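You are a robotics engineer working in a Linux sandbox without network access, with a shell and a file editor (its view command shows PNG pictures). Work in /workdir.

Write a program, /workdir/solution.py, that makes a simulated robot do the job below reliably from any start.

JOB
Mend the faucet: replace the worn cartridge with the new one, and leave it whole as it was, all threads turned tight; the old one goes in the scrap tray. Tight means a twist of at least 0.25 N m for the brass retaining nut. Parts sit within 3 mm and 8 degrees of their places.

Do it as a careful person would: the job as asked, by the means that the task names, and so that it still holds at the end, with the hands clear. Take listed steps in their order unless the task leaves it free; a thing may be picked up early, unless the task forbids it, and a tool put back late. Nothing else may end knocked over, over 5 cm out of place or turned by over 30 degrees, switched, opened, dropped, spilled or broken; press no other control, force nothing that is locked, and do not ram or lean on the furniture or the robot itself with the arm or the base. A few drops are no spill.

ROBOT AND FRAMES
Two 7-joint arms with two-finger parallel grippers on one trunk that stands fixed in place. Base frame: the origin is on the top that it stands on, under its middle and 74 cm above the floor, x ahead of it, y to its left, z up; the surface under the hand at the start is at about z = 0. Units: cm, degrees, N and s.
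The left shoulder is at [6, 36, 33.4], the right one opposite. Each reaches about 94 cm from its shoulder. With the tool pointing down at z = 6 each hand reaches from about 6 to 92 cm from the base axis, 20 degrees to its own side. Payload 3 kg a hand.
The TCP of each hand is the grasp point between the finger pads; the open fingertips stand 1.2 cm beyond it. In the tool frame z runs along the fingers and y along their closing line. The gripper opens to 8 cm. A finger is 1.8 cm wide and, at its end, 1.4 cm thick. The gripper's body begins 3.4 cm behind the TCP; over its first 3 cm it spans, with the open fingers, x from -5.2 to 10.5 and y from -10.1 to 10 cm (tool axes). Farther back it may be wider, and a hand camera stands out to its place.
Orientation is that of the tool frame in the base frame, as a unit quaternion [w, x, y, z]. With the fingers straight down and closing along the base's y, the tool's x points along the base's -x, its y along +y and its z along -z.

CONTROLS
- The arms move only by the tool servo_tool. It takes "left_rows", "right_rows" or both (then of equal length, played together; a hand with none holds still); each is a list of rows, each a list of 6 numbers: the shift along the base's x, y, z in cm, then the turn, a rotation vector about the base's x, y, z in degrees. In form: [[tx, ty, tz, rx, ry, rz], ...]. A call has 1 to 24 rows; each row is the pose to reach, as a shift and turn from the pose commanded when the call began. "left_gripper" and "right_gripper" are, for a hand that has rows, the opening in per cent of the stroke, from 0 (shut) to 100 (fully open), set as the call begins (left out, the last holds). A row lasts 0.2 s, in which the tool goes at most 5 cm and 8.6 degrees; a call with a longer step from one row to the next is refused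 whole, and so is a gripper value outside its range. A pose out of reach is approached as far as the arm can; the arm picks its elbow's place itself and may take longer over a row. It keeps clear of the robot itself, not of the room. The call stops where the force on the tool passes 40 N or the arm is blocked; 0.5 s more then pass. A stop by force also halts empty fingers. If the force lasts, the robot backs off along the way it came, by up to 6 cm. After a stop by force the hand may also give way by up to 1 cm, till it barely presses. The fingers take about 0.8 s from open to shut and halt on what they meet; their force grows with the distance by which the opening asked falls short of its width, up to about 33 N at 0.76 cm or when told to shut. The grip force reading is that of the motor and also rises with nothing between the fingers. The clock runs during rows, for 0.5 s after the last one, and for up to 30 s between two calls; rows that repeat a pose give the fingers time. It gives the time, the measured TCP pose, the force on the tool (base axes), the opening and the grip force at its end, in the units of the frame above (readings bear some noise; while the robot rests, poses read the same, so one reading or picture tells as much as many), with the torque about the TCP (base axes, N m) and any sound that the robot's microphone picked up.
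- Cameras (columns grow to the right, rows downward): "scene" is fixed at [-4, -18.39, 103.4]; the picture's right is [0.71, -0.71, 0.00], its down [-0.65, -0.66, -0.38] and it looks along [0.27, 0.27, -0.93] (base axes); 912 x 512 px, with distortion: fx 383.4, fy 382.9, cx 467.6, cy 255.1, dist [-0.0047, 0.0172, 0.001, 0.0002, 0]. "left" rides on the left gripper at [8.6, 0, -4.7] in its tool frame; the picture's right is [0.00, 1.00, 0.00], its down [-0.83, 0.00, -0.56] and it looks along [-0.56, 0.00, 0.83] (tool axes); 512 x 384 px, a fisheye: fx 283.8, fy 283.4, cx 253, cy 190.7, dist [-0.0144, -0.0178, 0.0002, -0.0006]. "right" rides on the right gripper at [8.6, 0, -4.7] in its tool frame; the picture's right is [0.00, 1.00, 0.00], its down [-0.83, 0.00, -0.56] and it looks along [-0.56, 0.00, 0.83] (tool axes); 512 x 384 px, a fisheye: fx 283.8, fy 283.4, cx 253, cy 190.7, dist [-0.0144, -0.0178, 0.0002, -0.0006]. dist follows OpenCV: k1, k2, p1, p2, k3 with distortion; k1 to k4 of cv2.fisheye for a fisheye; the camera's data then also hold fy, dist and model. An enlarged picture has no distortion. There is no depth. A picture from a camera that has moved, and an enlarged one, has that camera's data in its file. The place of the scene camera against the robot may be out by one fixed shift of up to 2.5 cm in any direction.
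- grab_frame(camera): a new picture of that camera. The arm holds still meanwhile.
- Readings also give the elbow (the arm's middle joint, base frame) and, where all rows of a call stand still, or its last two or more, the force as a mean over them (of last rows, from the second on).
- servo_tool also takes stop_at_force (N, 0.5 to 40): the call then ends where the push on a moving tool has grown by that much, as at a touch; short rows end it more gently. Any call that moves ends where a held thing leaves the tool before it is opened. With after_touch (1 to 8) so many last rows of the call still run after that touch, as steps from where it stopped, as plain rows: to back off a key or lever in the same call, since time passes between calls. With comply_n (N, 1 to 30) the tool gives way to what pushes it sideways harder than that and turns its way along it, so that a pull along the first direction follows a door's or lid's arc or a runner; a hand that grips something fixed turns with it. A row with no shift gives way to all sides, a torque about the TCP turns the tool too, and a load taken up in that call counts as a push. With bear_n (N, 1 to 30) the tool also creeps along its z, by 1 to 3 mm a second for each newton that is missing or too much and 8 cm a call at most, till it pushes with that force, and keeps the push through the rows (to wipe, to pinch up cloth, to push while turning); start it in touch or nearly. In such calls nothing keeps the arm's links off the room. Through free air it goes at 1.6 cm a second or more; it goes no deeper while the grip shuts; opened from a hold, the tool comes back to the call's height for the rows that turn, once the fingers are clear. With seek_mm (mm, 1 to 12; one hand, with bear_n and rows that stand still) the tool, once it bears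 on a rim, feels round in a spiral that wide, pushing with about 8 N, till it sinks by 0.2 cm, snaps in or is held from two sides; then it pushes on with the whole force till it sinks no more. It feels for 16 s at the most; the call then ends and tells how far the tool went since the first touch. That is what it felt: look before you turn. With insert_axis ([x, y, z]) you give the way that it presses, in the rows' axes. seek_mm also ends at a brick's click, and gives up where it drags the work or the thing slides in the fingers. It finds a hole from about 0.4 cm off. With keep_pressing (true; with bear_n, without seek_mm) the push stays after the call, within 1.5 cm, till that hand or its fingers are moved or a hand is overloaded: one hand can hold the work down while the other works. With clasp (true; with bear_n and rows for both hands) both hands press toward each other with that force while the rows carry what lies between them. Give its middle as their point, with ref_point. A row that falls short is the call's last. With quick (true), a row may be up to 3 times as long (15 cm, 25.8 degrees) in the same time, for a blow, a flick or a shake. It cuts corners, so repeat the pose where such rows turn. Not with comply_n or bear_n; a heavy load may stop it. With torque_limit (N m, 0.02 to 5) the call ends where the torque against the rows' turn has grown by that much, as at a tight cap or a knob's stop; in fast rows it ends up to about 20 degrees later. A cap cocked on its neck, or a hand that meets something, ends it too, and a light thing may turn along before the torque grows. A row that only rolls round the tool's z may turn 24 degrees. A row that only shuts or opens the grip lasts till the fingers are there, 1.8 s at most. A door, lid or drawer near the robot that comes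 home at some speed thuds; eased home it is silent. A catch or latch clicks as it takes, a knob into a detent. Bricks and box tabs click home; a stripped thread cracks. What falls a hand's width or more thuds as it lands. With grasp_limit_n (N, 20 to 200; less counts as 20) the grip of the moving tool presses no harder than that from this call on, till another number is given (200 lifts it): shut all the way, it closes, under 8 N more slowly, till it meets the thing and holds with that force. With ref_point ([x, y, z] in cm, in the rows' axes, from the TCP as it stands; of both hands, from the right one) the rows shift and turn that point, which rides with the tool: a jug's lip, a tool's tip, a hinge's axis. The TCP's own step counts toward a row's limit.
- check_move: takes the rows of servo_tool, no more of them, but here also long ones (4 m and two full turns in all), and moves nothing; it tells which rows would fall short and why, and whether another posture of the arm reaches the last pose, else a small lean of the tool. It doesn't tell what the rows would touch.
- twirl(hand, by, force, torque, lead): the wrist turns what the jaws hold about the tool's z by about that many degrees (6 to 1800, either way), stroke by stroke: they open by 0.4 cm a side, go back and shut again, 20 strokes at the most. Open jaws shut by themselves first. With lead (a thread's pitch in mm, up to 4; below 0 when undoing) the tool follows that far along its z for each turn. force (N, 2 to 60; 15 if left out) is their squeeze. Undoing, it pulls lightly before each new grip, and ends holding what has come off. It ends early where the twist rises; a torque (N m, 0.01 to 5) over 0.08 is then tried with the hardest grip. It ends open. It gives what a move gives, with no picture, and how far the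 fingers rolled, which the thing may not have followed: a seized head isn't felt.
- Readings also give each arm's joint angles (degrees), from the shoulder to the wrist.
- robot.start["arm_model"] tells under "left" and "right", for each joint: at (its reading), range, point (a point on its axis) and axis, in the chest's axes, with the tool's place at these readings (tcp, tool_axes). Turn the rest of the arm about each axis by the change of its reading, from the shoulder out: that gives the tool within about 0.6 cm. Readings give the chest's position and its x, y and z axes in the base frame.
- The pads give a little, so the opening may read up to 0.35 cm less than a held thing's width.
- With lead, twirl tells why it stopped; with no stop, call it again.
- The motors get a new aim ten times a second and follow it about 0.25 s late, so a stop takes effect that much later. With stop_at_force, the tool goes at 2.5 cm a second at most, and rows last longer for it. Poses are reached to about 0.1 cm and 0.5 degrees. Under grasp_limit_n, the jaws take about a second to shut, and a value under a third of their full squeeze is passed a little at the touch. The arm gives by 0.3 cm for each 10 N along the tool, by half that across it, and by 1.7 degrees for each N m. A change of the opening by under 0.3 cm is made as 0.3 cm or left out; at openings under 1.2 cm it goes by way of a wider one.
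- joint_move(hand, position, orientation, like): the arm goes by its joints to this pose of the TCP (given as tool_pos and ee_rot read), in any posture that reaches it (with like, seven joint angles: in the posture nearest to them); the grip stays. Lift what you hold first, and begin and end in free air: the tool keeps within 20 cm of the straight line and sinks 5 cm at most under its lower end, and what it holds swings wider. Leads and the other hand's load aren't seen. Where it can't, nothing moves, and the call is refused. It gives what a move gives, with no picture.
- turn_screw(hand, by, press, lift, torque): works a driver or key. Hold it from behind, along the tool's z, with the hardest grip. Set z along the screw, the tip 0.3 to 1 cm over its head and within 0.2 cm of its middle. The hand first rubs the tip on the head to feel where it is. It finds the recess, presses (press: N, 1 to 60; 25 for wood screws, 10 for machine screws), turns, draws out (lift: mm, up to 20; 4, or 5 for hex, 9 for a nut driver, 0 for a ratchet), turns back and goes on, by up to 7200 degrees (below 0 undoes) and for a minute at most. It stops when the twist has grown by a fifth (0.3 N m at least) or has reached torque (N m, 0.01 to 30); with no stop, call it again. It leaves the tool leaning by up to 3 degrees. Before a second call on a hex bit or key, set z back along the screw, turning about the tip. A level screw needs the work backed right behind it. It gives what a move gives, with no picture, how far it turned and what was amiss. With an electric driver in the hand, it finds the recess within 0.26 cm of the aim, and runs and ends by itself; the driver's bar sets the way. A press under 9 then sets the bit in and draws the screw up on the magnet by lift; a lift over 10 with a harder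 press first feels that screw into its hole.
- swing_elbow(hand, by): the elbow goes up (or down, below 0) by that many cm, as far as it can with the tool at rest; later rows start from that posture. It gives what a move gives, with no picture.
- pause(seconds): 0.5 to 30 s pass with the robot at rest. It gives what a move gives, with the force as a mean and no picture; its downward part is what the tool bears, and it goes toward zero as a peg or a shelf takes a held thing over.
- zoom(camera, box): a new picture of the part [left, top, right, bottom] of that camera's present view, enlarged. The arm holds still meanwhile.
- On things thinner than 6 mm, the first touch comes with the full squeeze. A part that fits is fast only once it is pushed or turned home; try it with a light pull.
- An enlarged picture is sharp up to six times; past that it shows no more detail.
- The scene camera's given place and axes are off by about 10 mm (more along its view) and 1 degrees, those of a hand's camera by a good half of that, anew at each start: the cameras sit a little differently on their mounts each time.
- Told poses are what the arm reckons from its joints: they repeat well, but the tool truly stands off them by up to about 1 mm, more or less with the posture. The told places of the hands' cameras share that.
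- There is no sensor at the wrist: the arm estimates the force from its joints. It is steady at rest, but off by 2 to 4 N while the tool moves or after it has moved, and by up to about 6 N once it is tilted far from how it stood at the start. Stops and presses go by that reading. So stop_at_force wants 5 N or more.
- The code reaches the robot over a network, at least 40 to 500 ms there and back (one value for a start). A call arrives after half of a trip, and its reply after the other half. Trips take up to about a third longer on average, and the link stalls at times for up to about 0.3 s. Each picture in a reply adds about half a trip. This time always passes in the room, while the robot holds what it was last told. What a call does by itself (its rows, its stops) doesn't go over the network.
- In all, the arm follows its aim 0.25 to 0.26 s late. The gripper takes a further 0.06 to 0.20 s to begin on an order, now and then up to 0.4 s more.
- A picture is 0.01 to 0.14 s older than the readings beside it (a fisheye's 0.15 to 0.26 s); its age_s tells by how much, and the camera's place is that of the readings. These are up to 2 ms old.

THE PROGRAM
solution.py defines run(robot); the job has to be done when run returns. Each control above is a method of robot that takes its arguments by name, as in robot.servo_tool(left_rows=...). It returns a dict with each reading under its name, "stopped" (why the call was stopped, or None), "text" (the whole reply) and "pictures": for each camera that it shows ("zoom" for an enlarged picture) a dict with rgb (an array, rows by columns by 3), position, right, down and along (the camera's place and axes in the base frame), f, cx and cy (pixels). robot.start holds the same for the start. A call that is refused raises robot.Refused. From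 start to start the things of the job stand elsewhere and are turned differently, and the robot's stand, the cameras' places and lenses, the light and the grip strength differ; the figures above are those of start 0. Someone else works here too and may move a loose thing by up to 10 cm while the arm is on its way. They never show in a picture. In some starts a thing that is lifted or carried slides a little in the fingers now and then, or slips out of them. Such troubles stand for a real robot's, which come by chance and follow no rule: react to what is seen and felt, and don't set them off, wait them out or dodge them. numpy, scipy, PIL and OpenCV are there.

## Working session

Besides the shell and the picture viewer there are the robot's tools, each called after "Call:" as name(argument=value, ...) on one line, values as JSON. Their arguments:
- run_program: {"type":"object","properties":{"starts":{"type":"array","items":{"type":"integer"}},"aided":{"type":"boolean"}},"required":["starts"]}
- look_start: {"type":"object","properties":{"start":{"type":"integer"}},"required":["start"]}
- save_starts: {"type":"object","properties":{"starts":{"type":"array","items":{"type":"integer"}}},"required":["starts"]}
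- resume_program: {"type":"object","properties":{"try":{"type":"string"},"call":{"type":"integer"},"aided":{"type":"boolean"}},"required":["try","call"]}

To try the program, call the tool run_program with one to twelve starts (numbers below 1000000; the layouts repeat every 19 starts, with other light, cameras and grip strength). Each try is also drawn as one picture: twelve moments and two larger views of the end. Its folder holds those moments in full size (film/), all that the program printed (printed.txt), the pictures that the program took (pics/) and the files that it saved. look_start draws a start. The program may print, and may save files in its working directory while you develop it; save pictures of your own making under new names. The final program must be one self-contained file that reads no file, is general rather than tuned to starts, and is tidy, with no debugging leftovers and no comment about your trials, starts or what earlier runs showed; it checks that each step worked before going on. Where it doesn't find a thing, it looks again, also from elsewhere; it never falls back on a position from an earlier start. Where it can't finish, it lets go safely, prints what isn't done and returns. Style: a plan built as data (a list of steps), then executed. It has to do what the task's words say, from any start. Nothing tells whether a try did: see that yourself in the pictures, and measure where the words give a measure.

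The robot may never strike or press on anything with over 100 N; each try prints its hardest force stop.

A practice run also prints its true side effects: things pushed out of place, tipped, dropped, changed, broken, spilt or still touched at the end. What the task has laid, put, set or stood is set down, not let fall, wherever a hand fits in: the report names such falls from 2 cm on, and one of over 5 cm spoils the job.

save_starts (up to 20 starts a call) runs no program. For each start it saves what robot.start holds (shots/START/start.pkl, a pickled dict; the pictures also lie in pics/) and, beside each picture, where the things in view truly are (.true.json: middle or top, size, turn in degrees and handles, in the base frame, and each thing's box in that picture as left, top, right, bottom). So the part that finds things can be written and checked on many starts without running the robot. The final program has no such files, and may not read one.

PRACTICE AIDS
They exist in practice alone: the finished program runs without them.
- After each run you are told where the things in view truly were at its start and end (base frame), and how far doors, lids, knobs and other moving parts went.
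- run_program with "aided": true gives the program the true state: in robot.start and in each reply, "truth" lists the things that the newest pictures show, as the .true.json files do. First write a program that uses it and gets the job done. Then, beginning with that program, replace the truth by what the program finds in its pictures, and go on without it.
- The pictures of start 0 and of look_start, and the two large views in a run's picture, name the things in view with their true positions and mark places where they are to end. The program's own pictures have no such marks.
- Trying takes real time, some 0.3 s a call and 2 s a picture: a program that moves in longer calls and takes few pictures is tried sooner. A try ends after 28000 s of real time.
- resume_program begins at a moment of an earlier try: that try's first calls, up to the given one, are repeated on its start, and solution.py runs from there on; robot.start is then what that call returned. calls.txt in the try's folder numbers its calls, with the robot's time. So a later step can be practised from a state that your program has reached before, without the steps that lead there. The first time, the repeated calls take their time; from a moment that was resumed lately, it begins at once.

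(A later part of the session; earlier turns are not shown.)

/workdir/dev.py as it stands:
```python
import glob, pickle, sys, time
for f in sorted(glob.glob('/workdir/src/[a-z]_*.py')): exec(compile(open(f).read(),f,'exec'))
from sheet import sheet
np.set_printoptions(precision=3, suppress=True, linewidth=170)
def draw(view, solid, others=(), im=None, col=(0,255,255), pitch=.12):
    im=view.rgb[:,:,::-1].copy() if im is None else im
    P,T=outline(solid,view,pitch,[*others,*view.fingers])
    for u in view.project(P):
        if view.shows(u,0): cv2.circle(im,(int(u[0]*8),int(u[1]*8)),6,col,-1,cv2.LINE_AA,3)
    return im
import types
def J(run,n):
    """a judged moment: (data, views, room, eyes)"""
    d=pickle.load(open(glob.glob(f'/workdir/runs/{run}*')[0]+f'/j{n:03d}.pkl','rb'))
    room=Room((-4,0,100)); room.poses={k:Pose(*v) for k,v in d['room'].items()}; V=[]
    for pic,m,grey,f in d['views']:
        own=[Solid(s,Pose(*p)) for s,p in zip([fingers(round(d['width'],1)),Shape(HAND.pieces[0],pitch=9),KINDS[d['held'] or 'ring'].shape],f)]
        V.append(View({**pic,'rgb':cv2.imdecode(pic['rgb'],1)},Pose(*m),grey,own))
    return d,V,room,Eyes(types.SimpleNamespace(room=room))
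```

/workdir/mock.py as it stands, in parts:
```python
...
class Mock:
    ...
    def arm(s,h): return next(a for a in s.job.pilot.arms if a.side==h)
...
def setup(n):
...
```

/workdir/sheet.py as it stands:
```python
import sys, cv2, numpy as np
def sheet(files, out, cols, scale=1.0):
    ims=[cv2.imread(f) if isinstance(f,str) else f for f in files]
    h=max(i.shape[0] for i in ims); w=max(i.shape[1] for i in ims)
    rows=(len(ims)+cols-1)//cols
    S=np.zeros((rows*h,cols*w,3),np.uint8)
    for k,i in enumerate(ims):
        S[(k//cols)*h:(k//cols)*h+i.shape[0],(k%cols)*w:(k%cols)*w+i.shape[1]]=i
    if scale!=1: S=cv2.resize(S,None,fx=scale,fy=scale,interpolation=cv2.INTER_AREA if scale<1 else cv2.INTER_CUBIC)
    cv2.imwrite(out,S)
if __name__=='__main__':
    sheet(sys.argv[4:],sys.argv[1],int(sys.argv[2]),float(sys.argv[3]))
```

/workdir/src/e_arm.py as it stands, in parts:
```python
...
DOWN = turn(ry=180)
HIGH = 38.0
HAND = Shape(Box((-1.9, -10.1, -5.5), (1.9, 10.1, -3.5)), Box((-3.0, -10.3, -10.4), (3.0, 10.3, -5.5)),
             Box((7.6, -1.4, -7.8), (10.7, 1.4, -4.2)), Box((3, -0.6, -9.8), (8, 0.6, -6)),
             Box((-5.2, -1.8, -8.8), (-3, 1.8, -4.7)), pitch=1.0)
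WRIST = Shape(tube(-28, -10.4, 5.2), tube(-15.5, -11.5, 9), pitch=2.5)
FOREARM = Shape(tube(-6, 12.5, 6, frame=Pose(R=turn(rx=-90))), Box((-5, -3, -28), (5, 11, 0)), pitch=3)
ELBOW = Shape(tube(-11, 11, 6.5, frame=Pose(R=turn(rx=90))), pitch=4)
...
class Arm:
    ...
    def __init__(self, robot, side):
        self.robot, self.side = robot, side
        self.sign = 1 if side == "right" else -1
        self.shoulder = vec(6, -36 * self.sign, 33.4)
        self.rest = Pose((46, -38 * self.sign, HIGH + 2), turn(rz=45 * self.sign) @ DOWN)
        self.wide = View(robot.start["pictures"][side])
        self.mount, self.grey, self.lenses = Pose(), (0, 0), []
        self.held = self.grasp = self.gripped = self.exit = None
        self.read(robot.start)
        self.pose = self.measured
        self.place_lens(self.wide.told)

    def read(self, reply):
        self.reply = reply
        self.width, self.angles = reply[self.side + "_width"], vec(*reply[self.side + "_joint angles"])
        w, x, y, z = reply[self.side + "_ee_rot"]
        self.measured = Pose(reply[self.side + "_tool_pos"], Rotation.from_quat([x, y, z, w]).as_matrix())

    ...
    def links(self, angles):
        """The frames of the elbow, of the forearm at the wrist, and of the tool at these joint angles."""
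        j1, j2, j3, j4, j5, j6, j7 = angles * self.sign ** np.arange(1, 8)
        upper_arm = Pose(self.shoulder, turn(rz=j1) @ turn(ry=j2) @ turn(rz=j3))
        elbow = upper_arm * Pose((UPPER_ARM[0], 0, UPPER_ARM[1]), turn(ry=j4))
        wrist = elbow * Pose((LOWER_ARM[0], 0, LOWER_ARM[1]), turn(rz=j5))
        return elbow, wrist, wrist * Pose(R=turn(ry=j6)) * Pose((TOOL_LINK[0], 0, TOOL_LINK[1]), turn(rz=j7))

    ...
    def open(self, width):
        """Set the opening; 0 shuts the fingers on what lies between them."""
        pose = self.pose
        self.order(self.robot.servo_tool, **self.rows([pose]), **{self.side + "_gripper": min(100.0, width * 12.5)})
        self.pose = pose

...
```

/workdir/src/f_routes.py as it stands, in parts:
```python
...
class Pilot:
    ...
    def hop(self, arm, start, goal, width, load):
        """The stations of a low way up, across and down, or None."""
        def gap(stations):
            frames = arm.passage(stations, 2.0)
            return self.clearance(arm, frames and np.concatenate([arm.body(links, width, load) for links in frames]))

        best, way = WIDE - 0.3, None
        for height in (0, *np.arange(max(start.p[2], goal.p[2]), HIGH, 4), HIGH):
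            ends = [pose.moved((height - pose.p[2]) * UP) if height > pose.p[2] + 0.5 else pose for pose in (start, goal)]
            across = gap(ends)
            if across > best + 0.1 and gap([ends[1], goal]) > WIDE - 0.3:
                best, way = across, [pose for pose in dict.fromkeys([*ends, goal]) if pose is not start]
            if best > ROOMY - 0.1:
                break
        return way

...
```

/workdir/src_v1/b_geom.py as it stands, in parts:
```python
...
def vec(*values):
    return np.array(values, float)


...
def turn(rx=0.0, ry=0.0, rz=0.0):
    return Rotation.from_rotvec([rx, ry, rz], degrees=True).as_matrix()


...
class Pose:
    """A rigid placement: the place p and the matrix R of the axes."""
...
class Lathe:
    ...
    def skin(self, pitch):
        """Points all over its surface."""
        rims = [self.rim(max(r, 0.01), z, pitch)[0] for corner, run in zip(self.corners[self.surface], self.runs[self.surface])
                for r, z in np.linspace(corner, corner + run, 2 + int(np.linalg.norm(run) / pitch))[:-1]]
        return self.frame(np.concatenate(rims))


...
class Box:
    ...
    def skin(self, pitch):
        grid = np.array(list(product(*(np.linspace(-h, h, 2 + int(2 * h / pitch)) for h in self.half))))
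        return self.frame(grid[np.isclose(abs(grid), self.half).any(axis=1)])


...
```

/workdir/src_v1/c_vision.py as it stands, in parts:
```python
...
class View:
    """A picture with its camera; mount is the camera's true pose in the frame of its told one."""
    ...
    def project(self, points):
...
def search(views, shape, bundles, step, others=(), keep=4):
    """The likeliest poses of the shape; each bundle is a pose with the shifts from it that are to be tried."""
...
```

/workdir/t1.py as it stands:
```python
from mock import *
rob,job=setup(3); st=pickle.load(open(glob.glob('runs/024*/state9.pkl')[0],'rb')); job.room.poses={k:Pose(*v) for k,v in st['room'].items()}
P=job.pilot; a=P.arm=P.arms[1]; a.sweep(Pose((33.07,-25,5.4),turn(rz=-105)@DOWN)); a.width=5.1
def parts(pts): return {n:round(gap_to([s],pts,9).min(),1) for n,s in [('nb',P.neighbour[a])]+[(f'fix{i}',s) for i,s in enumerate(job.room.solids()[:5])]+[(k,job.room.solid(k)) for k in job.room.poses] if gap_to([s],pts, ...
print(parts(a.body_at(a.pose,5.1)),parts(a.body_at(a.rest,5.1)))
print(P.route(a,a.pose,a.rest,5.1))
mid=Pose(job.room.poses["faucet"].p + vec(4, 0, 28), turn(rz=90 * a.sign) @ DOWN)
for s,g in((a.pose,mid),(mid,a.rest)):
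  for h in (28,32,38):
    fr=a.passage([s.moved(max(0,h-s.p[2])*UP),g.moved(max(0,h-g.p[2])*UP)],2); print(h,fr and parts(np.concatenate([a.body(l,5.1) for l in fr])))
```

```bash
cd /workdir && python3 - <<'E'
s=open('src/f_routes.py').read()
s=s.replace("np.arange(max(start.p[2], goal.p[2]), HIGH, 4), HIGH)","np.arange(min(start.p[2], goal.p[2]) + 3, HIGH, 4), HIGH)")
open('src/f_routes.py','w').write(s)
s=open('src/e_arm.py').read()
s=s.replace("self.rest = Pose((46, -38 * self.sign, HIGH + 2), turn(rz=45 * self.sign) @ DOWN)","self.rest = Pose((45, -46 if side == \"right\" else 38, HIGH + 2), turn(rz=45 * self.sign) @ DOWN)")
open('src/e_arm.py','w').write(s)
E
python3 t1.py; (python3 mock.py 0 1 2 3 4 5 6 7 8 9 > m0.txt 2>&1 &) ; timeout 560 python3 mock.py 10 11 12 13 14 15 16 17 18 > m1.txt 2>&1; cat m0.txt m1.txt
```

```text
{'faucet': np.float64(0.4)} {}
[<dev.Pose object at 0x7fb3c8d9b7d0>, <dev.Pose object at 0x7fb3c8d5ae70>]
28 {}
32 {}
38 {'nb': np.float64(2.0)}
28 {}
32 {}
38 {}
LAYOUT 0 [22.5  0.   0. ] [  8.4 -16.1   0. ] 15
  lever 0.9s left w3.8 [22.4  0.  15.3] y180 l4 -> [33.   7.5  1.4] y-90 l0
  dome 1.0s left w6.05 [22.5  0.  12.2] y-120 l0 -> [33.  -7.5  1.8] y-165 l0
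  nut 0.8s left w5.15 [22.5  0.  12.2] y165 l0 -> [33.  15.   2.2] y165 l0
  ring 1.6s left w3.6 [22.5  0.  12.5] y150 l0 -> [ 20.5 -15.    1.4] y15 l0
  worn cartridge 6.0s right w1.0 [22.5  0.  14.5] y90 l0 -> [22.5 20.   6.4] y90 l0
  new cartridge 1.6s left w1.0 [  8.4 -16.1   6. ] y-165 l30 -> [22.5 -0.  14.5] y180 l30
put in the new cartridge: the new cartridge doesn't go home
  new cartridge 0.8s left w1.0 [ 13. -10.   6.] y135 l30 -> [22.5 -0.  14.5] y180 l30
put in the new cartridge: the new cartridge doesn't go home
  new cartridge 1.4s left w1.0 [ 13. -10.   6.] y-45 l30 -> [22.5 -0.  14.5] y-0 l30
put in the new cartridge: the new cartridge doesn't go home
  FAILED put in the new cartridge
  calls 189 time 180
LAYOUT 1 [17.5  0.   0. ] [ 18.3 -14.8   0. ] 32
  lever 0.8s left w3.8 [17.4  0.  15.3] y180 l4 -> [28.   7.5  1.4] y0 l0
  dome 1.2s left w6.05 [17.5  0.  12.2] y-15 l0 -> [30.5 15.   1.8] y-15 l0
  nut 4.3s left w5.15 [17.5  0.  12.2] y-75 l0 -> [ 28.  -27.5   2.2] y-30 l0
  ring 2.2s left w3.6 [17.5  0.  12.5] y-90 l0 -> [ 35.5 -30.    1.4] y-135 l0
  worn cartridge 8.3s right w1.0 [17.5  0.  14.5] y90 l0 -> [17.5 20.   6.4] y90 l0
  new cartridge 7.2s None
  new cartridge 8.8s left w2.3 [ 18.3 -14.8   4. ] y-163 l15 -> [28.  0.  4.] y-163 l15
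  new cartridge 0.7s left w1.0 [28.  0.  6.] y-148 l0 -> [17.5  0.  14.5] y180 l0
put in the new cartridge: the new cartridge doesn't go home
  new cartridge 0.7s left w1.0 [28. -0.  6.] y180 l0 -> [17.5  0.  14.5] y180 l0
put in the new cartridge: the new cartridge doesn't go home
  new cartridge 0.8s left w2.3 [28.  0.  4.] y-165 l0 -> [17.5  0.  12.5] y-165 l0
put in the new cartridge: the new cartridge doesn't go home
  FAILED put in the new cartridge
  calls 209 time 191
LAYOUT 2 [22.5 -5.   0. ] [11.5 -4.5  0. ] -76
  lever 1.1s left w3.8 [22.4 -5.  15.3] y180 l4 -> [ 15.5 -17.5   1.4] y0 l0
  dome 1.0s left w6.05 [22.5 -5.  12.2] y-15 l0 -> [33.  -2.5  1.8] y-15 l0
  nut 0.7s left w5.15 [22.5 -5.  12.2] y-15 l0 -> [33.   7.5  2.2] y-15 l0
  ring 1.5s left w3.6 [22.5 -5.  12.5] y-45 l0 -> [ 20.5 -25.    1.4] y-0 l0
  worn cartridge 5.2s left w1.0 [22.5 -5.  14.5] y-90 l30 -> [22.5 15.   6.4] y-45 l30
  new cartridge 2.2s right w1.0 [11.5 -4.5  6. ] y14 l0 -> [22.5 -5.  14.5] y90 l0
put in the new cartridge: the new cartridge doesn't go home
  new cartridge 0.8s right w1.0 [33.  17.5  6. ] y90 l0 -> [22.5 -5.  14.5] y90 l0
put in the new cartridge: the new cartridge doesn't go home
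  new cartridge 0.9s right w1.0 [33.  17.5  6. ] y-0 l0 -> [22.5 -5.  14.5] y0 l0
put in the new cartridge: the new cartridge doesn't go home
  FAILED put in the new cartridge
  calls 182 time 168
LAYOUT 3 [22.5  0.   0. ] [ 18.7 -14.3   0. ] -19
  lever 0.9s left w3.8 [22.4  0.  15.3] y180 l4 -> [33.  10.   1.4] y-45 l0
  dome 1.6s left w6.05 [22.5  0.  12.2] y-75 l0 -> [33.  17.5  1.8] y-30 l0
  nut 1.6s left w5.15 [22.5  0.  12.2] y-75 l0 -> [ 23.  -25.    2.2] y-165 l0
  ring 1.8s left w3.6 [22.5  0.  12.5] y165 l0 -> [ 33.  -25.    1.4] y-105 l0
  worn cartridge 4.1s right w1.0 [22.5  0.  14.5] y90 l0 -> [22.5 20.   6.4] y90 l0
  new cartridge 1.6s left w1.0 [ 18.7 -14.3   6. ] y-19 l0 -> [22.5  0.  14.5] y0 l0
put in the new cartridge: the new cartridge doesn't go home
  new cartridge 0.5s left w1.0 [ 20.5 -15.    6. ] y0 l0 -> [22.5  0.  14.5] y0 l0
put in the new cartridge: the new cartridge doesn't go home
  new cartridge 0.7s left w2.3 [ 20.5 -15.    4. ] y0 l0 -> [22.5  0.  12.5] y0 l0
put in the new cartridge: the new cartridge doesn't go home
  FAILED put in the new cartridge
  calls 186 time 170
LAYOUT 4 [22.5  0.   0. ] [ 20.6 -17.9   0. ] -115
  lever 0.7s left w3.8 [22.4  0.  15.3] y180 l4 -> [33.   7.5  1.4] y-90 l0
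  dome 0.9s left w6.05 [22.5  0.  12.2] y-120 l0 -> [33.  -7.5  1.8] y-165 l0
  nut 0.9s left w5.15 [22.5  0.  12.2] y165 l0 -> [33.  15.   2.2] y165 l0
  ring 1.3s left w3.6 [22.5  0.  12.5] y150 l0 -> [ 38.  -15.    1.4] y-165 l0
  worn cartridge 4.5s right w1.0 [22.5  0.  14.5] y90 l0 -> [22.5 20.   6.4] y90 l0
  new cartridge 1.1s left w2.3 [ 20.6 -17.9   4. ] y5 l0 -> [22.5  0.  12.5] y120 l0
put in the new cartridge: the new cartridge doesn't go home
  new cartridge 0.5s left w1.0 [ 18. -15.   6.] y-135 l0 -> [22.5  0.  14.5] y-0 l0
put in the new cartridge: the new cartridge doesn't go home
  new cartridge 0.5s left w1.0 [ 20.5 -15.    6. ] y0 l0 -> [22.5  0.  14.5] y0 l0
put in the new cartridge: the new cartridge doesn't go home
  FAILED put in the new cartridge
  calls 188 time 187
LAYOUT 5 [22.5  0.   0. ] [ 14.3 -17.8   0. ] -10
  lever 0.6s left w3.8 [22.4  0.  15.3] y180 l4 -> [33.   7.5  1.4] y-90 l0
  dome 0.8s left w6.05 [22.5  0.  12.2] y-120 l0 -> [33.  -7.5  1.8] y-165 l0
  nut 0.8s left w5.15 [22.5  0.  12.2] y165 l0 -> [33.  15.   2.2] y165 l0
  ring 1.4s left w3.6 [22.5  0.  12.5] y150 l0 -> [ 23.  -20.    1.4] y15 l0
  worn cartridge 4.3s right w1.0 [22.5  0.  14.5] y90 l0 -> [22.5 20.   6.4] y90 l0
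  new cartridge 1.1s left w1.0 [ 14.3 -17.8   6. ] y-10 l30 -> [22.5  0.  14.5] y-0 l30
put in the new cartridge: the new cartridge doesn't go home
  new cartridge 0.6s left w1.0 [13. 10.  6.] y-90 l30 -> [22.5  0.  14.5] y0 l30
put in the new cartridge: the new cartridge doesn't go home
  new cartridge 1.3s left w1.0 [13. 10.  6.] y90 l30 -> [22.5  0.  14.5] y180 l30
put in the new cartridge: the new cartridge doesn't go home
  FAILED put in the new cartridge
  calls 188 time 188
LAYOUT 6 [22.5 10.   0. ] [ 12.6 -16.7   0. ] 94
  lever 1.0s right w3.8 [22.4 10.  15.3] y180 l4 -> [13.  -2.5  1.4] y135 l0
  dome 1.0s right w6.05 [22.5 10.  12.2] y105 l0 -> [13.  20.   1.8] y105 l0
  nut 0.6s right w5.15 [22.5 10.  12.2] y105 l0 -> [20.5 -5.   2.2] y15 l0
  ring 0.8s right w3.6 [22.5 10.  12.5] y30 l0 -> [33.  25.   1.4] y-15 l0
  worn cartridge 21.7s right w1.0 [22.5 10.  14.5] y0 l30 -> [22.5 30.   6.4] y-45 l30
  new cartridge 1.5s left w1.0 [ 12.6 -16.7   6. ] y4 l30 -> [22.5 10.  14.5] y-90 l30
put in the new cartridge: the new cartridge doesn't go home
  new cartridge 0.7s left w1.0 [ 13. -10.   6.] y-135 l30 -> [22.5 10.  14.5] y-90 l30
put in the new cartridge: the new cartridge doesn't go home
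  new cartridge 1.2s left w1.0 [ 13. -10.   6.] y-45 l30 -> [22.5 10.  14.5] y-0 l30
put in the new cartridge: the new cartridge doesn't go home
  FAILED put in the new cartridge
  calls 204 time 166
LAYOUT 7 [22.5  0.   0. ] [ 14.9 -16.8   0. ] -5
  lever 1.1s left w3.8 [22.4  0.  15.3] y180 l4 -> [ 23.  -25.    1.4] y180 l0
  dome 1.2s left w6.05 [22.5  0.  12.2] y150 l0 -> [ 33.  -25.    1.8] y150 l0
  nut 2.1s left w5.15 [22.5  0.  12.2] y165 l0 -> [ 28.  -32.5   2.2] y165 l0
  ring 2.4s left w3.6 [22.5  0.  12.5] y150 l0 -> [40.5 30.   1.4] y-120 l0
  worn cartridge 4.4s right w1.0 [22.5  0.  14.5] y90 l0 -> [22.5 20.   6.4] y90 l0
  new cartridge 9.2s left w1.0 [ 14.9 -16.8   6. ] y-5 l30 -> [22.5 -0.  14.5] y0 l30
put in the new cartridge: the new cartridge doesn't go home
  new cartridge 1.0s left w2.3 [33. -5.  4.] y-150 l0 -> [22.5  0.  12.5] y165 l0
put in the new cartridge: the new cartridge doesn't go home
  new cartridge 2.1s left w1.0 [33. -5.  6.] y45 l30 -> [22.5 -0.  14.5] y0 l30
put in the new cartridge: the new cartridge doesn't go home
  FAILED put in the new cartridge
  calls 199 time 187
LAYOUT 8 [22.5 10.   0. ] [ 13.1 -18.1   0. ] 30
  lever 0.5s None
  lever 0.3s None
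take off the lever: no hand can move the lever
  lever 0.5s None
  lever 0.3s None
take off the lever: no hand can move the lever
  lever 0.4s None
  lever 0.3s None
take off the lever: no hand can move the lever
  FAILED take off the lever
  calls 4 time 7
LAYOUT 9 [22.5  0.   0. ] [ 15.3 -16.5   0. ] -133
  lever 0.9s left w3.8 [22.4  0.  15.3] y180 l4 -> [ 38.  -12.5   1.4] y-135 l0
  dome 1.9s left w6.05 [22.5  0.  12.2] y-150 l0 -> [ 20.5 -25.    1.8] y165 l0
  nut 1.5s left w5.15 [22.5  0.  12.2] y165 l0 -> [ 40.5 -20.    2.2] y165 l0
  ring 1.1s left w3.6 [22.5  0.  12.5] y150 l0 -> [ 33.  -25.    1.4] y150 l0
  worn cartridge 4.0s right w1.0 [22.5  0.  14.5] y90 l0 -> [22.5 20.   6.4] y90 l0
  new cartridge 1.1s left w1.0 [ 15.3 -16.5   6. ] y-133 l0 -> [22.5  0.  14.5] y-0 l0
put in the new cartridge: the new cartridge doesn't go home
  new cartridge 0.5s left w1.0 [ 15.5 -12.5   6. ] y-45 l0 -> [22.5  0.  14.5] y0 l0
put in the new cartridge: the new cartridge doesn't go home
  new cartridge 0.5s left w1.0 [ 15.5 -12.5   6. ] y-135 l0 -> [22.5  0.  14.5] y-90 l0
put in the new cartridge: the new cartridge doesn't go home
  FAILED put in the new cartridge
  calls 186 time 175
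LAYOUT 10 [22.5  0.   0. ] [ 24.8 -20.9   0. ] -128
  lever 1.2s left w3.8 [22.4  0.  15.3] y180 l4 -> [ 18.  -15.    1.4] y0 l0
  dome 1.3s left w6.05 [22.5  0.  12.2] y-30 l0 -> [ 30.5 -27.5   1.8] y-120 l0
  nut 1.4s left w5.15 [22.5  0.  12.2] y-105 l0 -> [38.  27.5  2.2] y-105 l0
  ring 6.0s left w3.6 [22.5  0.  12.5] y-120 l0 -> [ 38.  -32.5   1.4] y15 l0
  worn cartridge 7.9s right w1.0 [22.5  0.  14.5] y90 l0 -> [22.5 20.   6.4] y90 l0
  new cartridge 5.3s None
  new cartridge 10.3s left w2.3 [ 24.8 -20.9   4. ] y7 l15 -> [10.5 -7.5  4. ] y-173 l15
  new cartridge 1.4s left w1.0 [10.5 -7.5  6. ] y-38 l30 -> [22.5  0.  14.5] y-90 l30
put in the new cartridge: the new cartridge doesn't go home
  new cartridge 0.5s left w1.0 [13. 10.  6.] y-90 l30 -> [22.5  0.  14.5] y-90 l30
put in the new cartridge: the new cartridge doesn't go home
  new cartridge 7.1s left w1.0 [13. 10.  6.] y0 l30 -> [22.5  0.  14.5] y0 l30
put in the new cartridge: the new cartridge doesn't go home
  FAILED put in the new cartridge
  calls 222 time 213
LAYOUT 11 [22.5  0.   0. ] [12.1 -3.1  0. ] -142
  lever 0.9s left w3.8 [22.4  0.  15.3] y180 l4 -> [33.   7.5  1.4] y-90 l0
  dome 1.3s left w6.05 [22.5  0.  12.2] y-120 l0 -> [33.  -7.5  1.8] y-165 l0
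  nut 0.8s left w5.15 [22.5  0.  12.2] y165 l0 -> [ 15.5 -12.5   2.2] y165 l0
  ring 1.4s left w3.6 [22.5  0.  12.5] y165 l0 -> [33.  15.   1.4] y165 l0
  worn cartridge 4.5s right w1.0 [22.5  0.  14.5] y90 l0 -> [22.5 20.   6.4] y90 l0
  new cartridge 1.0s left w1.0 [12.1 -3.1  6. ] y-142 l0 -> [22.5  0.  14.5] y-0 l0
put in the new cartridge: the new cartridge doesn't go home
  new cartridge 0.5s left w1.0 [ 23. -20.   6.] y-0 l0 -> [22.5  0.  14.5] y0 l0
put in the new cartridge: the new cartridge doesn't go home
  new cartridge 0.7s left w2.3 [ 23. -20.   4.] y15 l0 -> [22.5  0.  12.5] y15 l0
put in the new cartridge: the new cartridge doesn't go home
  FAILED put in the new cartridge
  calls 188 time 172
LAYOUT 12 [ 22.5 -10.    0. ] [ 12.7 -12.    0. ] -136
  lever 0.9s left w3.8 [ 22.4 -10.   15.3] y180 l4 -> [33.  -2.5  1.4] y-90 l0
  dome 0.8s left w6.05 [ 22.5 -10.   12.2] y-120 l0 -> [ 33.  -17.5   1.8] y-165 l0
  nut 0.7s left w5.15 [ 22.5 -10.   12.2] y165 l0 -> [33.   5.   2.2] y165 l0
  ring 1.3s left w3.6 [ 22.5 -10.   12.5] y135 l0 -> [ 38.  -25.    1.4] y180 l0
  worn cartridge 4.8s left w1.0 [ 22.5 -10.   14.5] y180 l30 -> [22.5 10.   6.4] y180 l30
  new cartridge 4.8s None
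  new cartridge 8.5s right w2.3 [ 12.7 -12.    4. ] y-16 l15 -> [ 43.  -17.5   4. ] y-106 l15
  new cartridge 1.0s left w2.3 [ 43.  -17.5   4. ] y-91 l0 -> [ 22.5 -10.   12.5] y135 l0
put in the new cartridge: the new cartridge doesn't go home
  new cartridge 0.6s left w1.0 [13.  0.  6.] y180 l0 -> [ 22.5 -10.   14.5] y180 l0
put in the new cartridge: the new cartridge doesn't go home
  new cartridge 1.2s left w2.3 [13.  0.  4.] y180 l0 -> [ 22.5 -10.   12.5] y180 l0
put in the new cartridge: the new cartridge doesn't go home
  FAILED put in the new cartridge
  calls 208 time 211
LAYOUT 13 [17.5  5.   0. ] [ 11.4 -11.3   0. ] 46
  lever 1.2s right w3.8 [17.4  5.  15.3] y180 l4 -> [28.  12.5  1.4] y0 l0
  dome 1.1s right w6.05 [17.5  5.  12.2] y15 l0 -> [28.  20.   1.8] y15 l0
  nut 2.0s right w5.15 [17.5  5.  12.2] y15 l0 -> [28.  30.   2.2] y15 l0
  ring 1.8s right w3.6 [17.5  5.  12.5] y45 l0 -> [ 35.5 -17.5   1.4] y45 l0
  worn cartridge 4.0s right w1.0 [17.5  5.  14.5] y90 l0 -> [17.5 23.5  6.4] y90 l0
  new cartridge 12.7s None
  new cartridge 8.9s left w2.3 [ 11.4 -11.3   4. ] y-14 l15 -> [ 18.  -17.5   4. ] y-104 l15
  new cartridge 1.3s left w2.3 [ 18.  -17.5   4. ] y-179 l0 -> [17.5  5.  12.5] y-135 l0
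put in the new cartridge: the new cartridge doesn't go home
  new cartridge 1.1s left w2.3 [ 15.5 -12.5   4. ] y-0 l0 -> [17.5  5.  12.5] y-135 l0
put in the new cartridge: the new cartridge doesn't go home
  new cartridge 1.0s left w2.3 [ 15.5 -12.5   4. ] y30 l0 -> [17.5  5.  12.5] y-105 l0
put in the new cartridge: the new cartridge doesn't go home
  FAILED put in the new cartridge
  calls 214 time 208
LAYOUT 14 [17.5  5.   0. ] [28.2  4.3  0. ] -134
  lever 0.5s right w3.8 [17.4  5.  15.3] y180 l4 -> [28.  15.   1.4] y135 l0
  dome 1.2s right w6.05 [17.5  5.  12.2] y120 l0 -> [30.5 -7.5  1.8] y-150 l0
  nut 1.1s right w5.15 [17.5  5.  12.2] y-135 l0 -> [30.5 22.5  2.2] y-135 l0
  ring 2.0s right w3.6 [17.5  5.  12.5] y-165 l0 -> [40.5 -7.5  1.4] y-165 l0
  worn cartridge 3.6s right w1.0 [17.5  5.  14.5] y180 l0 -> [17.5 23.5  6.4] y90 l0
  new cartridge 0.5s right w1.0 [28.2  4.3  6. ] y46 l0 -> [17.5  5.  14.5] y180 l0
put in the new cartridge: the new cartridge doesn't go home
  new cartridge 0.4s right w1.0 [28.  5.  6.] y180 l0 -> [17.5  5.  14.5] y180 l0
put in the new cartridge: the new cartridge doesn't go home
  new cartridge 0.4s right w2.3 [28.  5.  4.] y180 l0 -> [17.5  5.  12.5] y180 l0
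put in the new cartridge: the new cartridge doesn't go home
  FAILED put in the new cartridge
  calls 181 time 159
LAYOUT 15 [22.5 10.   0. ] [25.5 -7.3  0. ] -59
  lever 0.8s right w3.8 [22.4 10.  15.3] y180 l4 -> [33.  17.5  1.4] y0 l0
  dome 0.7s right w6.05 [22.5 10.  12.2] y15 l0 -> [33.  10.   1.8] y-165 l0
  nut 0.6s right w5.15 [22.5 10.  12.2] y-165 l0 -> [35.5 -2.5  2.2] y-165 l0
  ring 0.9s right w3.6 [22.5 10.  12.5] y-150 l0 -> [15.5 -2.5  1.4] y30 l0
  worn cartridge 15.8s right w1.0 [22.5 10.  14.5] y0 l30 -> [22.5 30.   6.4] y-45 l30
  new cartridge 3.5s right w1.0 [25.5 -7.3  6. ] y-149 l30 -> [22.5 10.  14.5] y-90 l30
put in the new cartridge: the new cartridge doesn't go home
  new cartridge 0.8s right w1.0 [10.5 10.   6. ] y-0 l30 -> [22.5 10.  14.5] y-90 l30
put in the new cartridge: the new cartridge doesn't go home
  new cartridge 1.4s right w1.0 [10.5 10.   6. ] y-0 l30 -> [22.5 10.  14.5] y-90 l30
put in the new cartridge: the new cartridge doesn't go home
  FAILED put in the new cartridge
  calls 207 time 211
LAYOUT 16 [17.5  5.   0. ] [ 12.2 -23.4   0. ] -172
  lever 0.7s right w3.8 [17.4  5.  15.3] y180 l4 -> [28.  12.5  1.4] y90 l0
  dome 0.7s right w6.05 [17.5  5.  12.2] y90 l0 -> [28.   5.   1.8] y180 l0
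  nut 0.8s right w5.15 [17.5  5.  12.2] y-165 l0 -> [30.5 -5.   2.2] y-165 l0
  ring 1.4s right w3.6 [17.5  5.  12.5] y-150 l0 -> [ 33.  -12.5   1.4] y165 l0
  worn cartridge 4.2s right w1.0 [17.5  5.  14.5] y180 l0 -> [17.5 23.5  6.4] y90 l0
  new cartridge 4.7s left w1.0 [ 12.2 -23.4   6. ] y8 l30 -> [17.5  5.  14.5] y180 l30
put in the new cartridge: the new cartridge doesn't go home
  new cartridge 1.5s left w1.0 [10.5 -7.5  6. ] y-90 l30 -> [17.5  5.  14.5] y180 l30
put in the new cartridge: the new cartridge doesn't go home
  new cartridge 2.2s left w1.0 [10.5 -7.5  6. ] y-90 l30 -> [17.5  5.  14.5] y180 l30
put in the new cartridge: the new cartridge doesn't go home
  FAILED put in the new cartridge
  calls 198 time 183
LAYOUT 17 [ 22.5 -10.    0. ] [33.9 -5.3  0. ] -161
  lever 1.1s left w3.8 [ 22.4 -10.   15.3] y180 l4 -> [33.   5.   1.4] y-135 l0
  dome 0.5s left w6.05 [ 22.5 -10.   12.2] y-165 l0 -> [ 33.  -15.    1.8] y-165 l0
  nut 0.8s left w5.15 [ 22.5 -10.   12.2] y-165 l0 -> [40.5  5.   2.2] y-30 l0
  ring 0.8s left w3.6 [ 22.5 -10.   12.5] y-75 l0 -> [ 20.5 -25.    1.4] y15 l0
  worn cartridge 3.9s left w1.0 [ 22.5 -10.   14.5] y0 l30 -> [22.5 10.   6.4] y0 l30
  new cartridge 0.6s left w1.0 [33.9 -5.3  6. ] y-161 l0 -> [ 22.5 -10.   14.5] y-0 l0
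put in the new cartridge: the new cartridge doesn't go home
  new cartridge 0.4s left w1.0 [33. -5.  6.] y-0 l0 -> [ 22.5 -10.   14.5] y0 l0
put in the new cartridge: the new cartridge doesn't go home
  new cartridge 0.4s left w1.0 [33. -5.  6.] y-90 l0 -> [ 22.5 -10.   14.5] y-90 l0
put in the new cartridge: the new cartridge doesn't go home
  FAILED put in the new cartridge
  calls 181 time 164
LAYOUT 18 [22.5  5.   0. ] [ 11.7 -11.9   0. ] -16
  lever 0.7s right w3.8 [22.4  5.  15.3] y180 l4 -> [33.  12.5  1.4] y90 l0
  dome 0.9s right w6.05 [22.5  5.  12.2] y75 l0 -> [33.   5.   1.8] y-150 l0
  nut 1.6s right w5.15 [22.5  5.  12.2] y-135 l0 -> [33.  27.5  2.2] y-135 l0
  ring 1.4s right w3.6 [22.5  5.  12.5] y-150 l0 -> [ 38.  -22.5   1.4] y120 l0
  worn cartridge 3.5s right w1.0 [22.5  5.  14.5] y180 l0 -> [22.5 25.   6.4] y180 l0
  new cartridge 1.0s right w1.0 [ 11.7 -11.9   6. ] y74 l30 -> [22.5  5.  14.5] y90 l30
put in the new cartridge: the new cartridge doesn't go home
  new cartridge 0.6s right w1.0 [10.5  7.5  6. ] y0 l30 -> [22.5  5.  14.5] y90 l30
put in the new cartridge: the new cartridge doesn't go home
  new cartridge 0.9s right w1.0 [10.5  7.5  6. ] y0 l30 -> [22.5  5.  14.5] y90 l30
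put in the new cartridge: the new cartridge doesn't go home
  FAILED put in the new cartridge
  calls 183 time 174
```

```bash
cd /workdir && ls runs/024*/film; cat > t1.py <<'E'
from dev import *
ims=[]
for f in sorted(glob.glob('runs/024*/film/*'))[1:12]:
    im=cv2.imread(f); ims.append(cv2.resize(im[60:400,300:680],None,fx=1,fy=1))
ims.append(ims[0]*0)
cv2.imwrite('v/a.png',np.vstack([np.hstack(ims[i:i+4]) for i in (0,4,8)]))
E
python3 t1.py
```

```text
00_0s.png
01_46s.png
02_58s.png
03_76s.png
04_89s.png
05_110s.png
06_125s.png
07_148s.png
08_165s.png
09_252s.png
10_304s.png
11_342s.png
```

View /workdir/v/a.png

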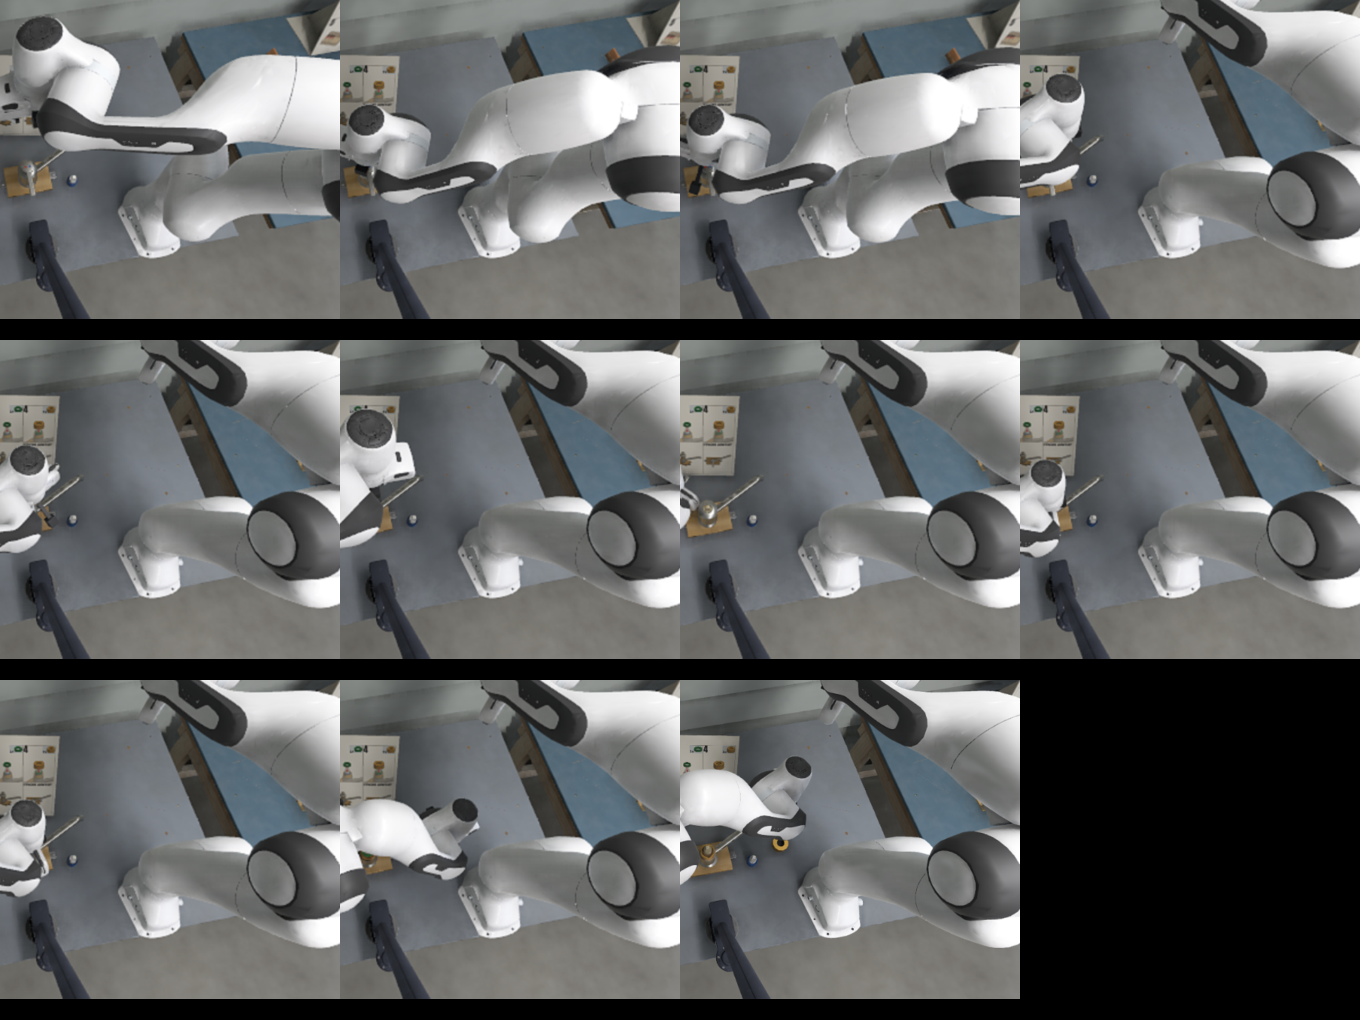

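```bash
cd /workdir && grep -E " t(12[2-7]|4[5-7]) " runs/024*/trace.txt | cut -c1-130; cat > t1.py <<'E'
from mock import *
import re
rob,job=setup(3); pic=rob.start['pictures']['scene']; v=View(pic); ims=[]
T=[l for l in open(glob.glob('runs/024*/trace.txt')[0])]
for f,t in (('01_46s',46),('06_125s',125),('10_304s',304)):
    im=cv2.resize(cv2.imread(glob.glob(f'runs/024*/film/{f}.png')[0]),None,fx=2,fy=2)
    l=[l for l in T if int(l.split()[1][1:])<=t][-1]; a=rob.arm(l.split()[3]); q=vec(*eval(re.search(r'J(\[.*?\])',l)[1])); e,w,tool=a.links(q)
    for pts,c in((tool(HAND.skin[::6]),(0,0,255)),(tool(WRIST.skin),(0,255,0)),(w(FOREARM.skin*[1,a.sign,1]),(255,0,0)),(e(ELBOW.skin),(255,0,255))):
        for u in v.project(pts): cv2.circle(im,(int(u[0]*2),int(u[1]*2)),1,c,-1)
    c=(v.project(w.p)*2).astype(int); im=cv2.copyMakeBorder(im,300,300,300,300,0); ims.append(im[c[1]+50:c[1]+550,c[0]+50:c[0]+550])
cv2.imwrite('v/a.png',np.hstack(ims))
E
python3 t1.py
```

```text
12 t47 joint right [23.9   0.1  28.71] y180 l0 w7.99 J[62.7, -22.0, 0.9, 148.7, 0.5, 53.5, -116.5] E[4.01, -39.59, 65.81] F[1.1, 0
89 t122 joint left [ 19.01 -11.52  35.3 ] y-90 l0 w5.4 J[69.9, -10.3, 4.5, 127.1, 1.2, 63.1, -16.1] E[6.2, 33.51, 66.0] F[-0.6, -1
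90 t125 joint left [22.41 -0.08 35.27] y180 l4 w5.4 J[66.8, -28.6, 0.1, 144.5, -3.8, 62.6, -111.5] E[2.89, 43.2, 65.11] F[0.2, -2.
91 t126 joint left [22.39 -0.09 19.33] y180 l4 w5.4 J[65.2, -12.8, 1.2, 157.0, -6.4, 34.2, -108.5] E[6.31, 35.0, 66.01] F[-0.2, -1
```

View /workdir/v/a.png

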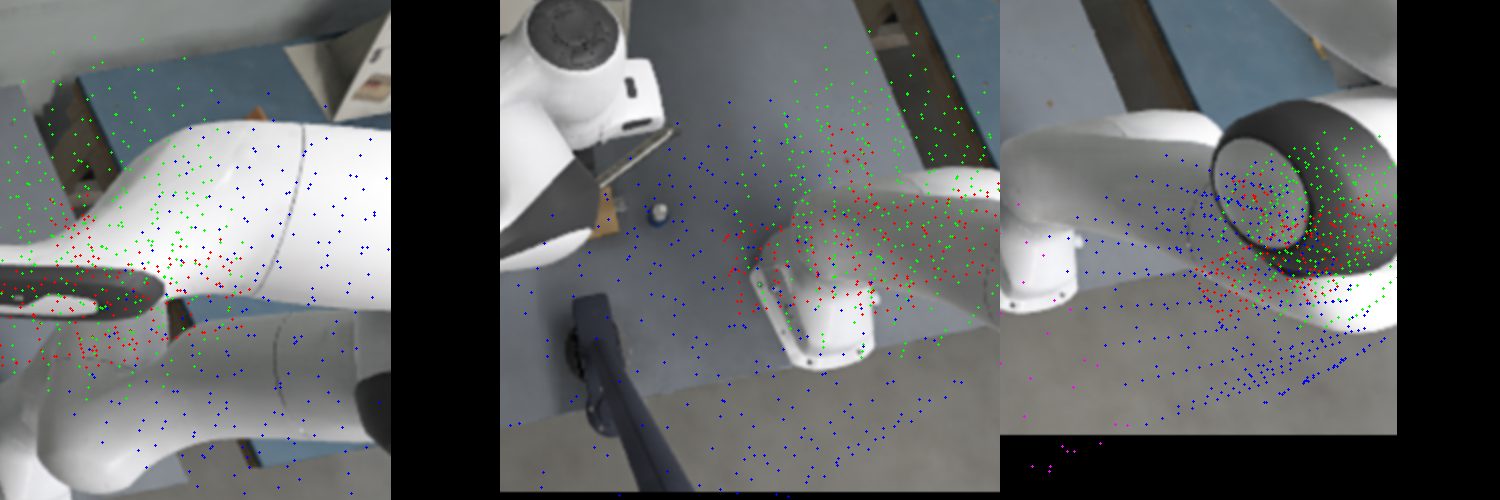

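```bash
cd /workdir && python3 - <<'E'
s=open('t1.py').read()
s=s.replace("None,fx=2,fy=2)","tuple((v.size*2).astype(int)))").replace("('01_46s',46)","('02_58s',58)")
open('t1.py','w').write(s)
E
python3 t1.py
```

```text
(no output)
```

View /workdir/v/a.png

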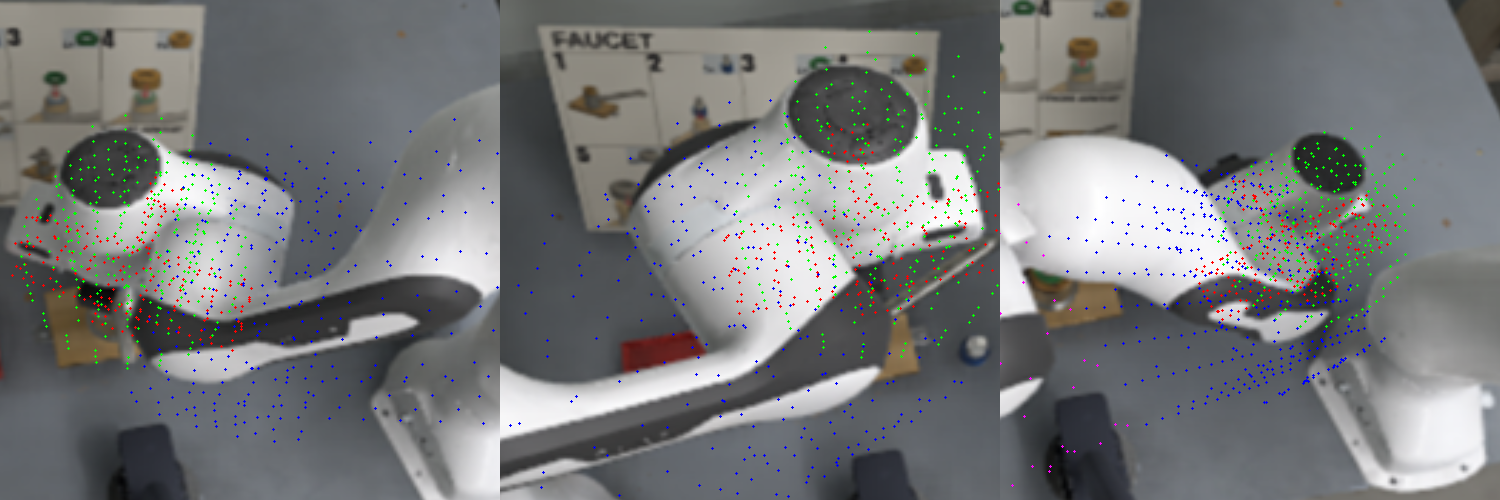

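```bash
cd /workdir && for r in runs/01[2-4]*; do echo $r $(ls $r/pics | grep -c png) $(ls $r/*.png $r/*.jpg 2>/dev/null | wc -l); done; ls v | head -30; grep -c . runs/014*/calls.txt; ls runs/014*/pics | grep png | head -40 | tr '\n' ' '
```

```text
runs/012_start0 7 2
runs/012_start11 7 2
runs/012_start16 7 2
runs/012_start6 7 2
runs/013_start2 30 12
runs/014_start2 21 9
a.png
b.png
40
000_left.png 000_right.png 000_scene.png 001_right.png 002_left.png 011_right.png 012_left.png 016_right.png 017_left.png 021_right.png 022_left.png 026_right.png 027_left.png 030_right.png 031_left.png 035_right.png 036_left.png 041_right.png 042_left.png 046_right.png 047_left.png 
```

```bash
cd /workdir && python3 sheet.py v/a.png 4 0.75 runs/014*/pics/0{11,12,16,17,21,22,26,27}*.png
```

```text
(no output)
```

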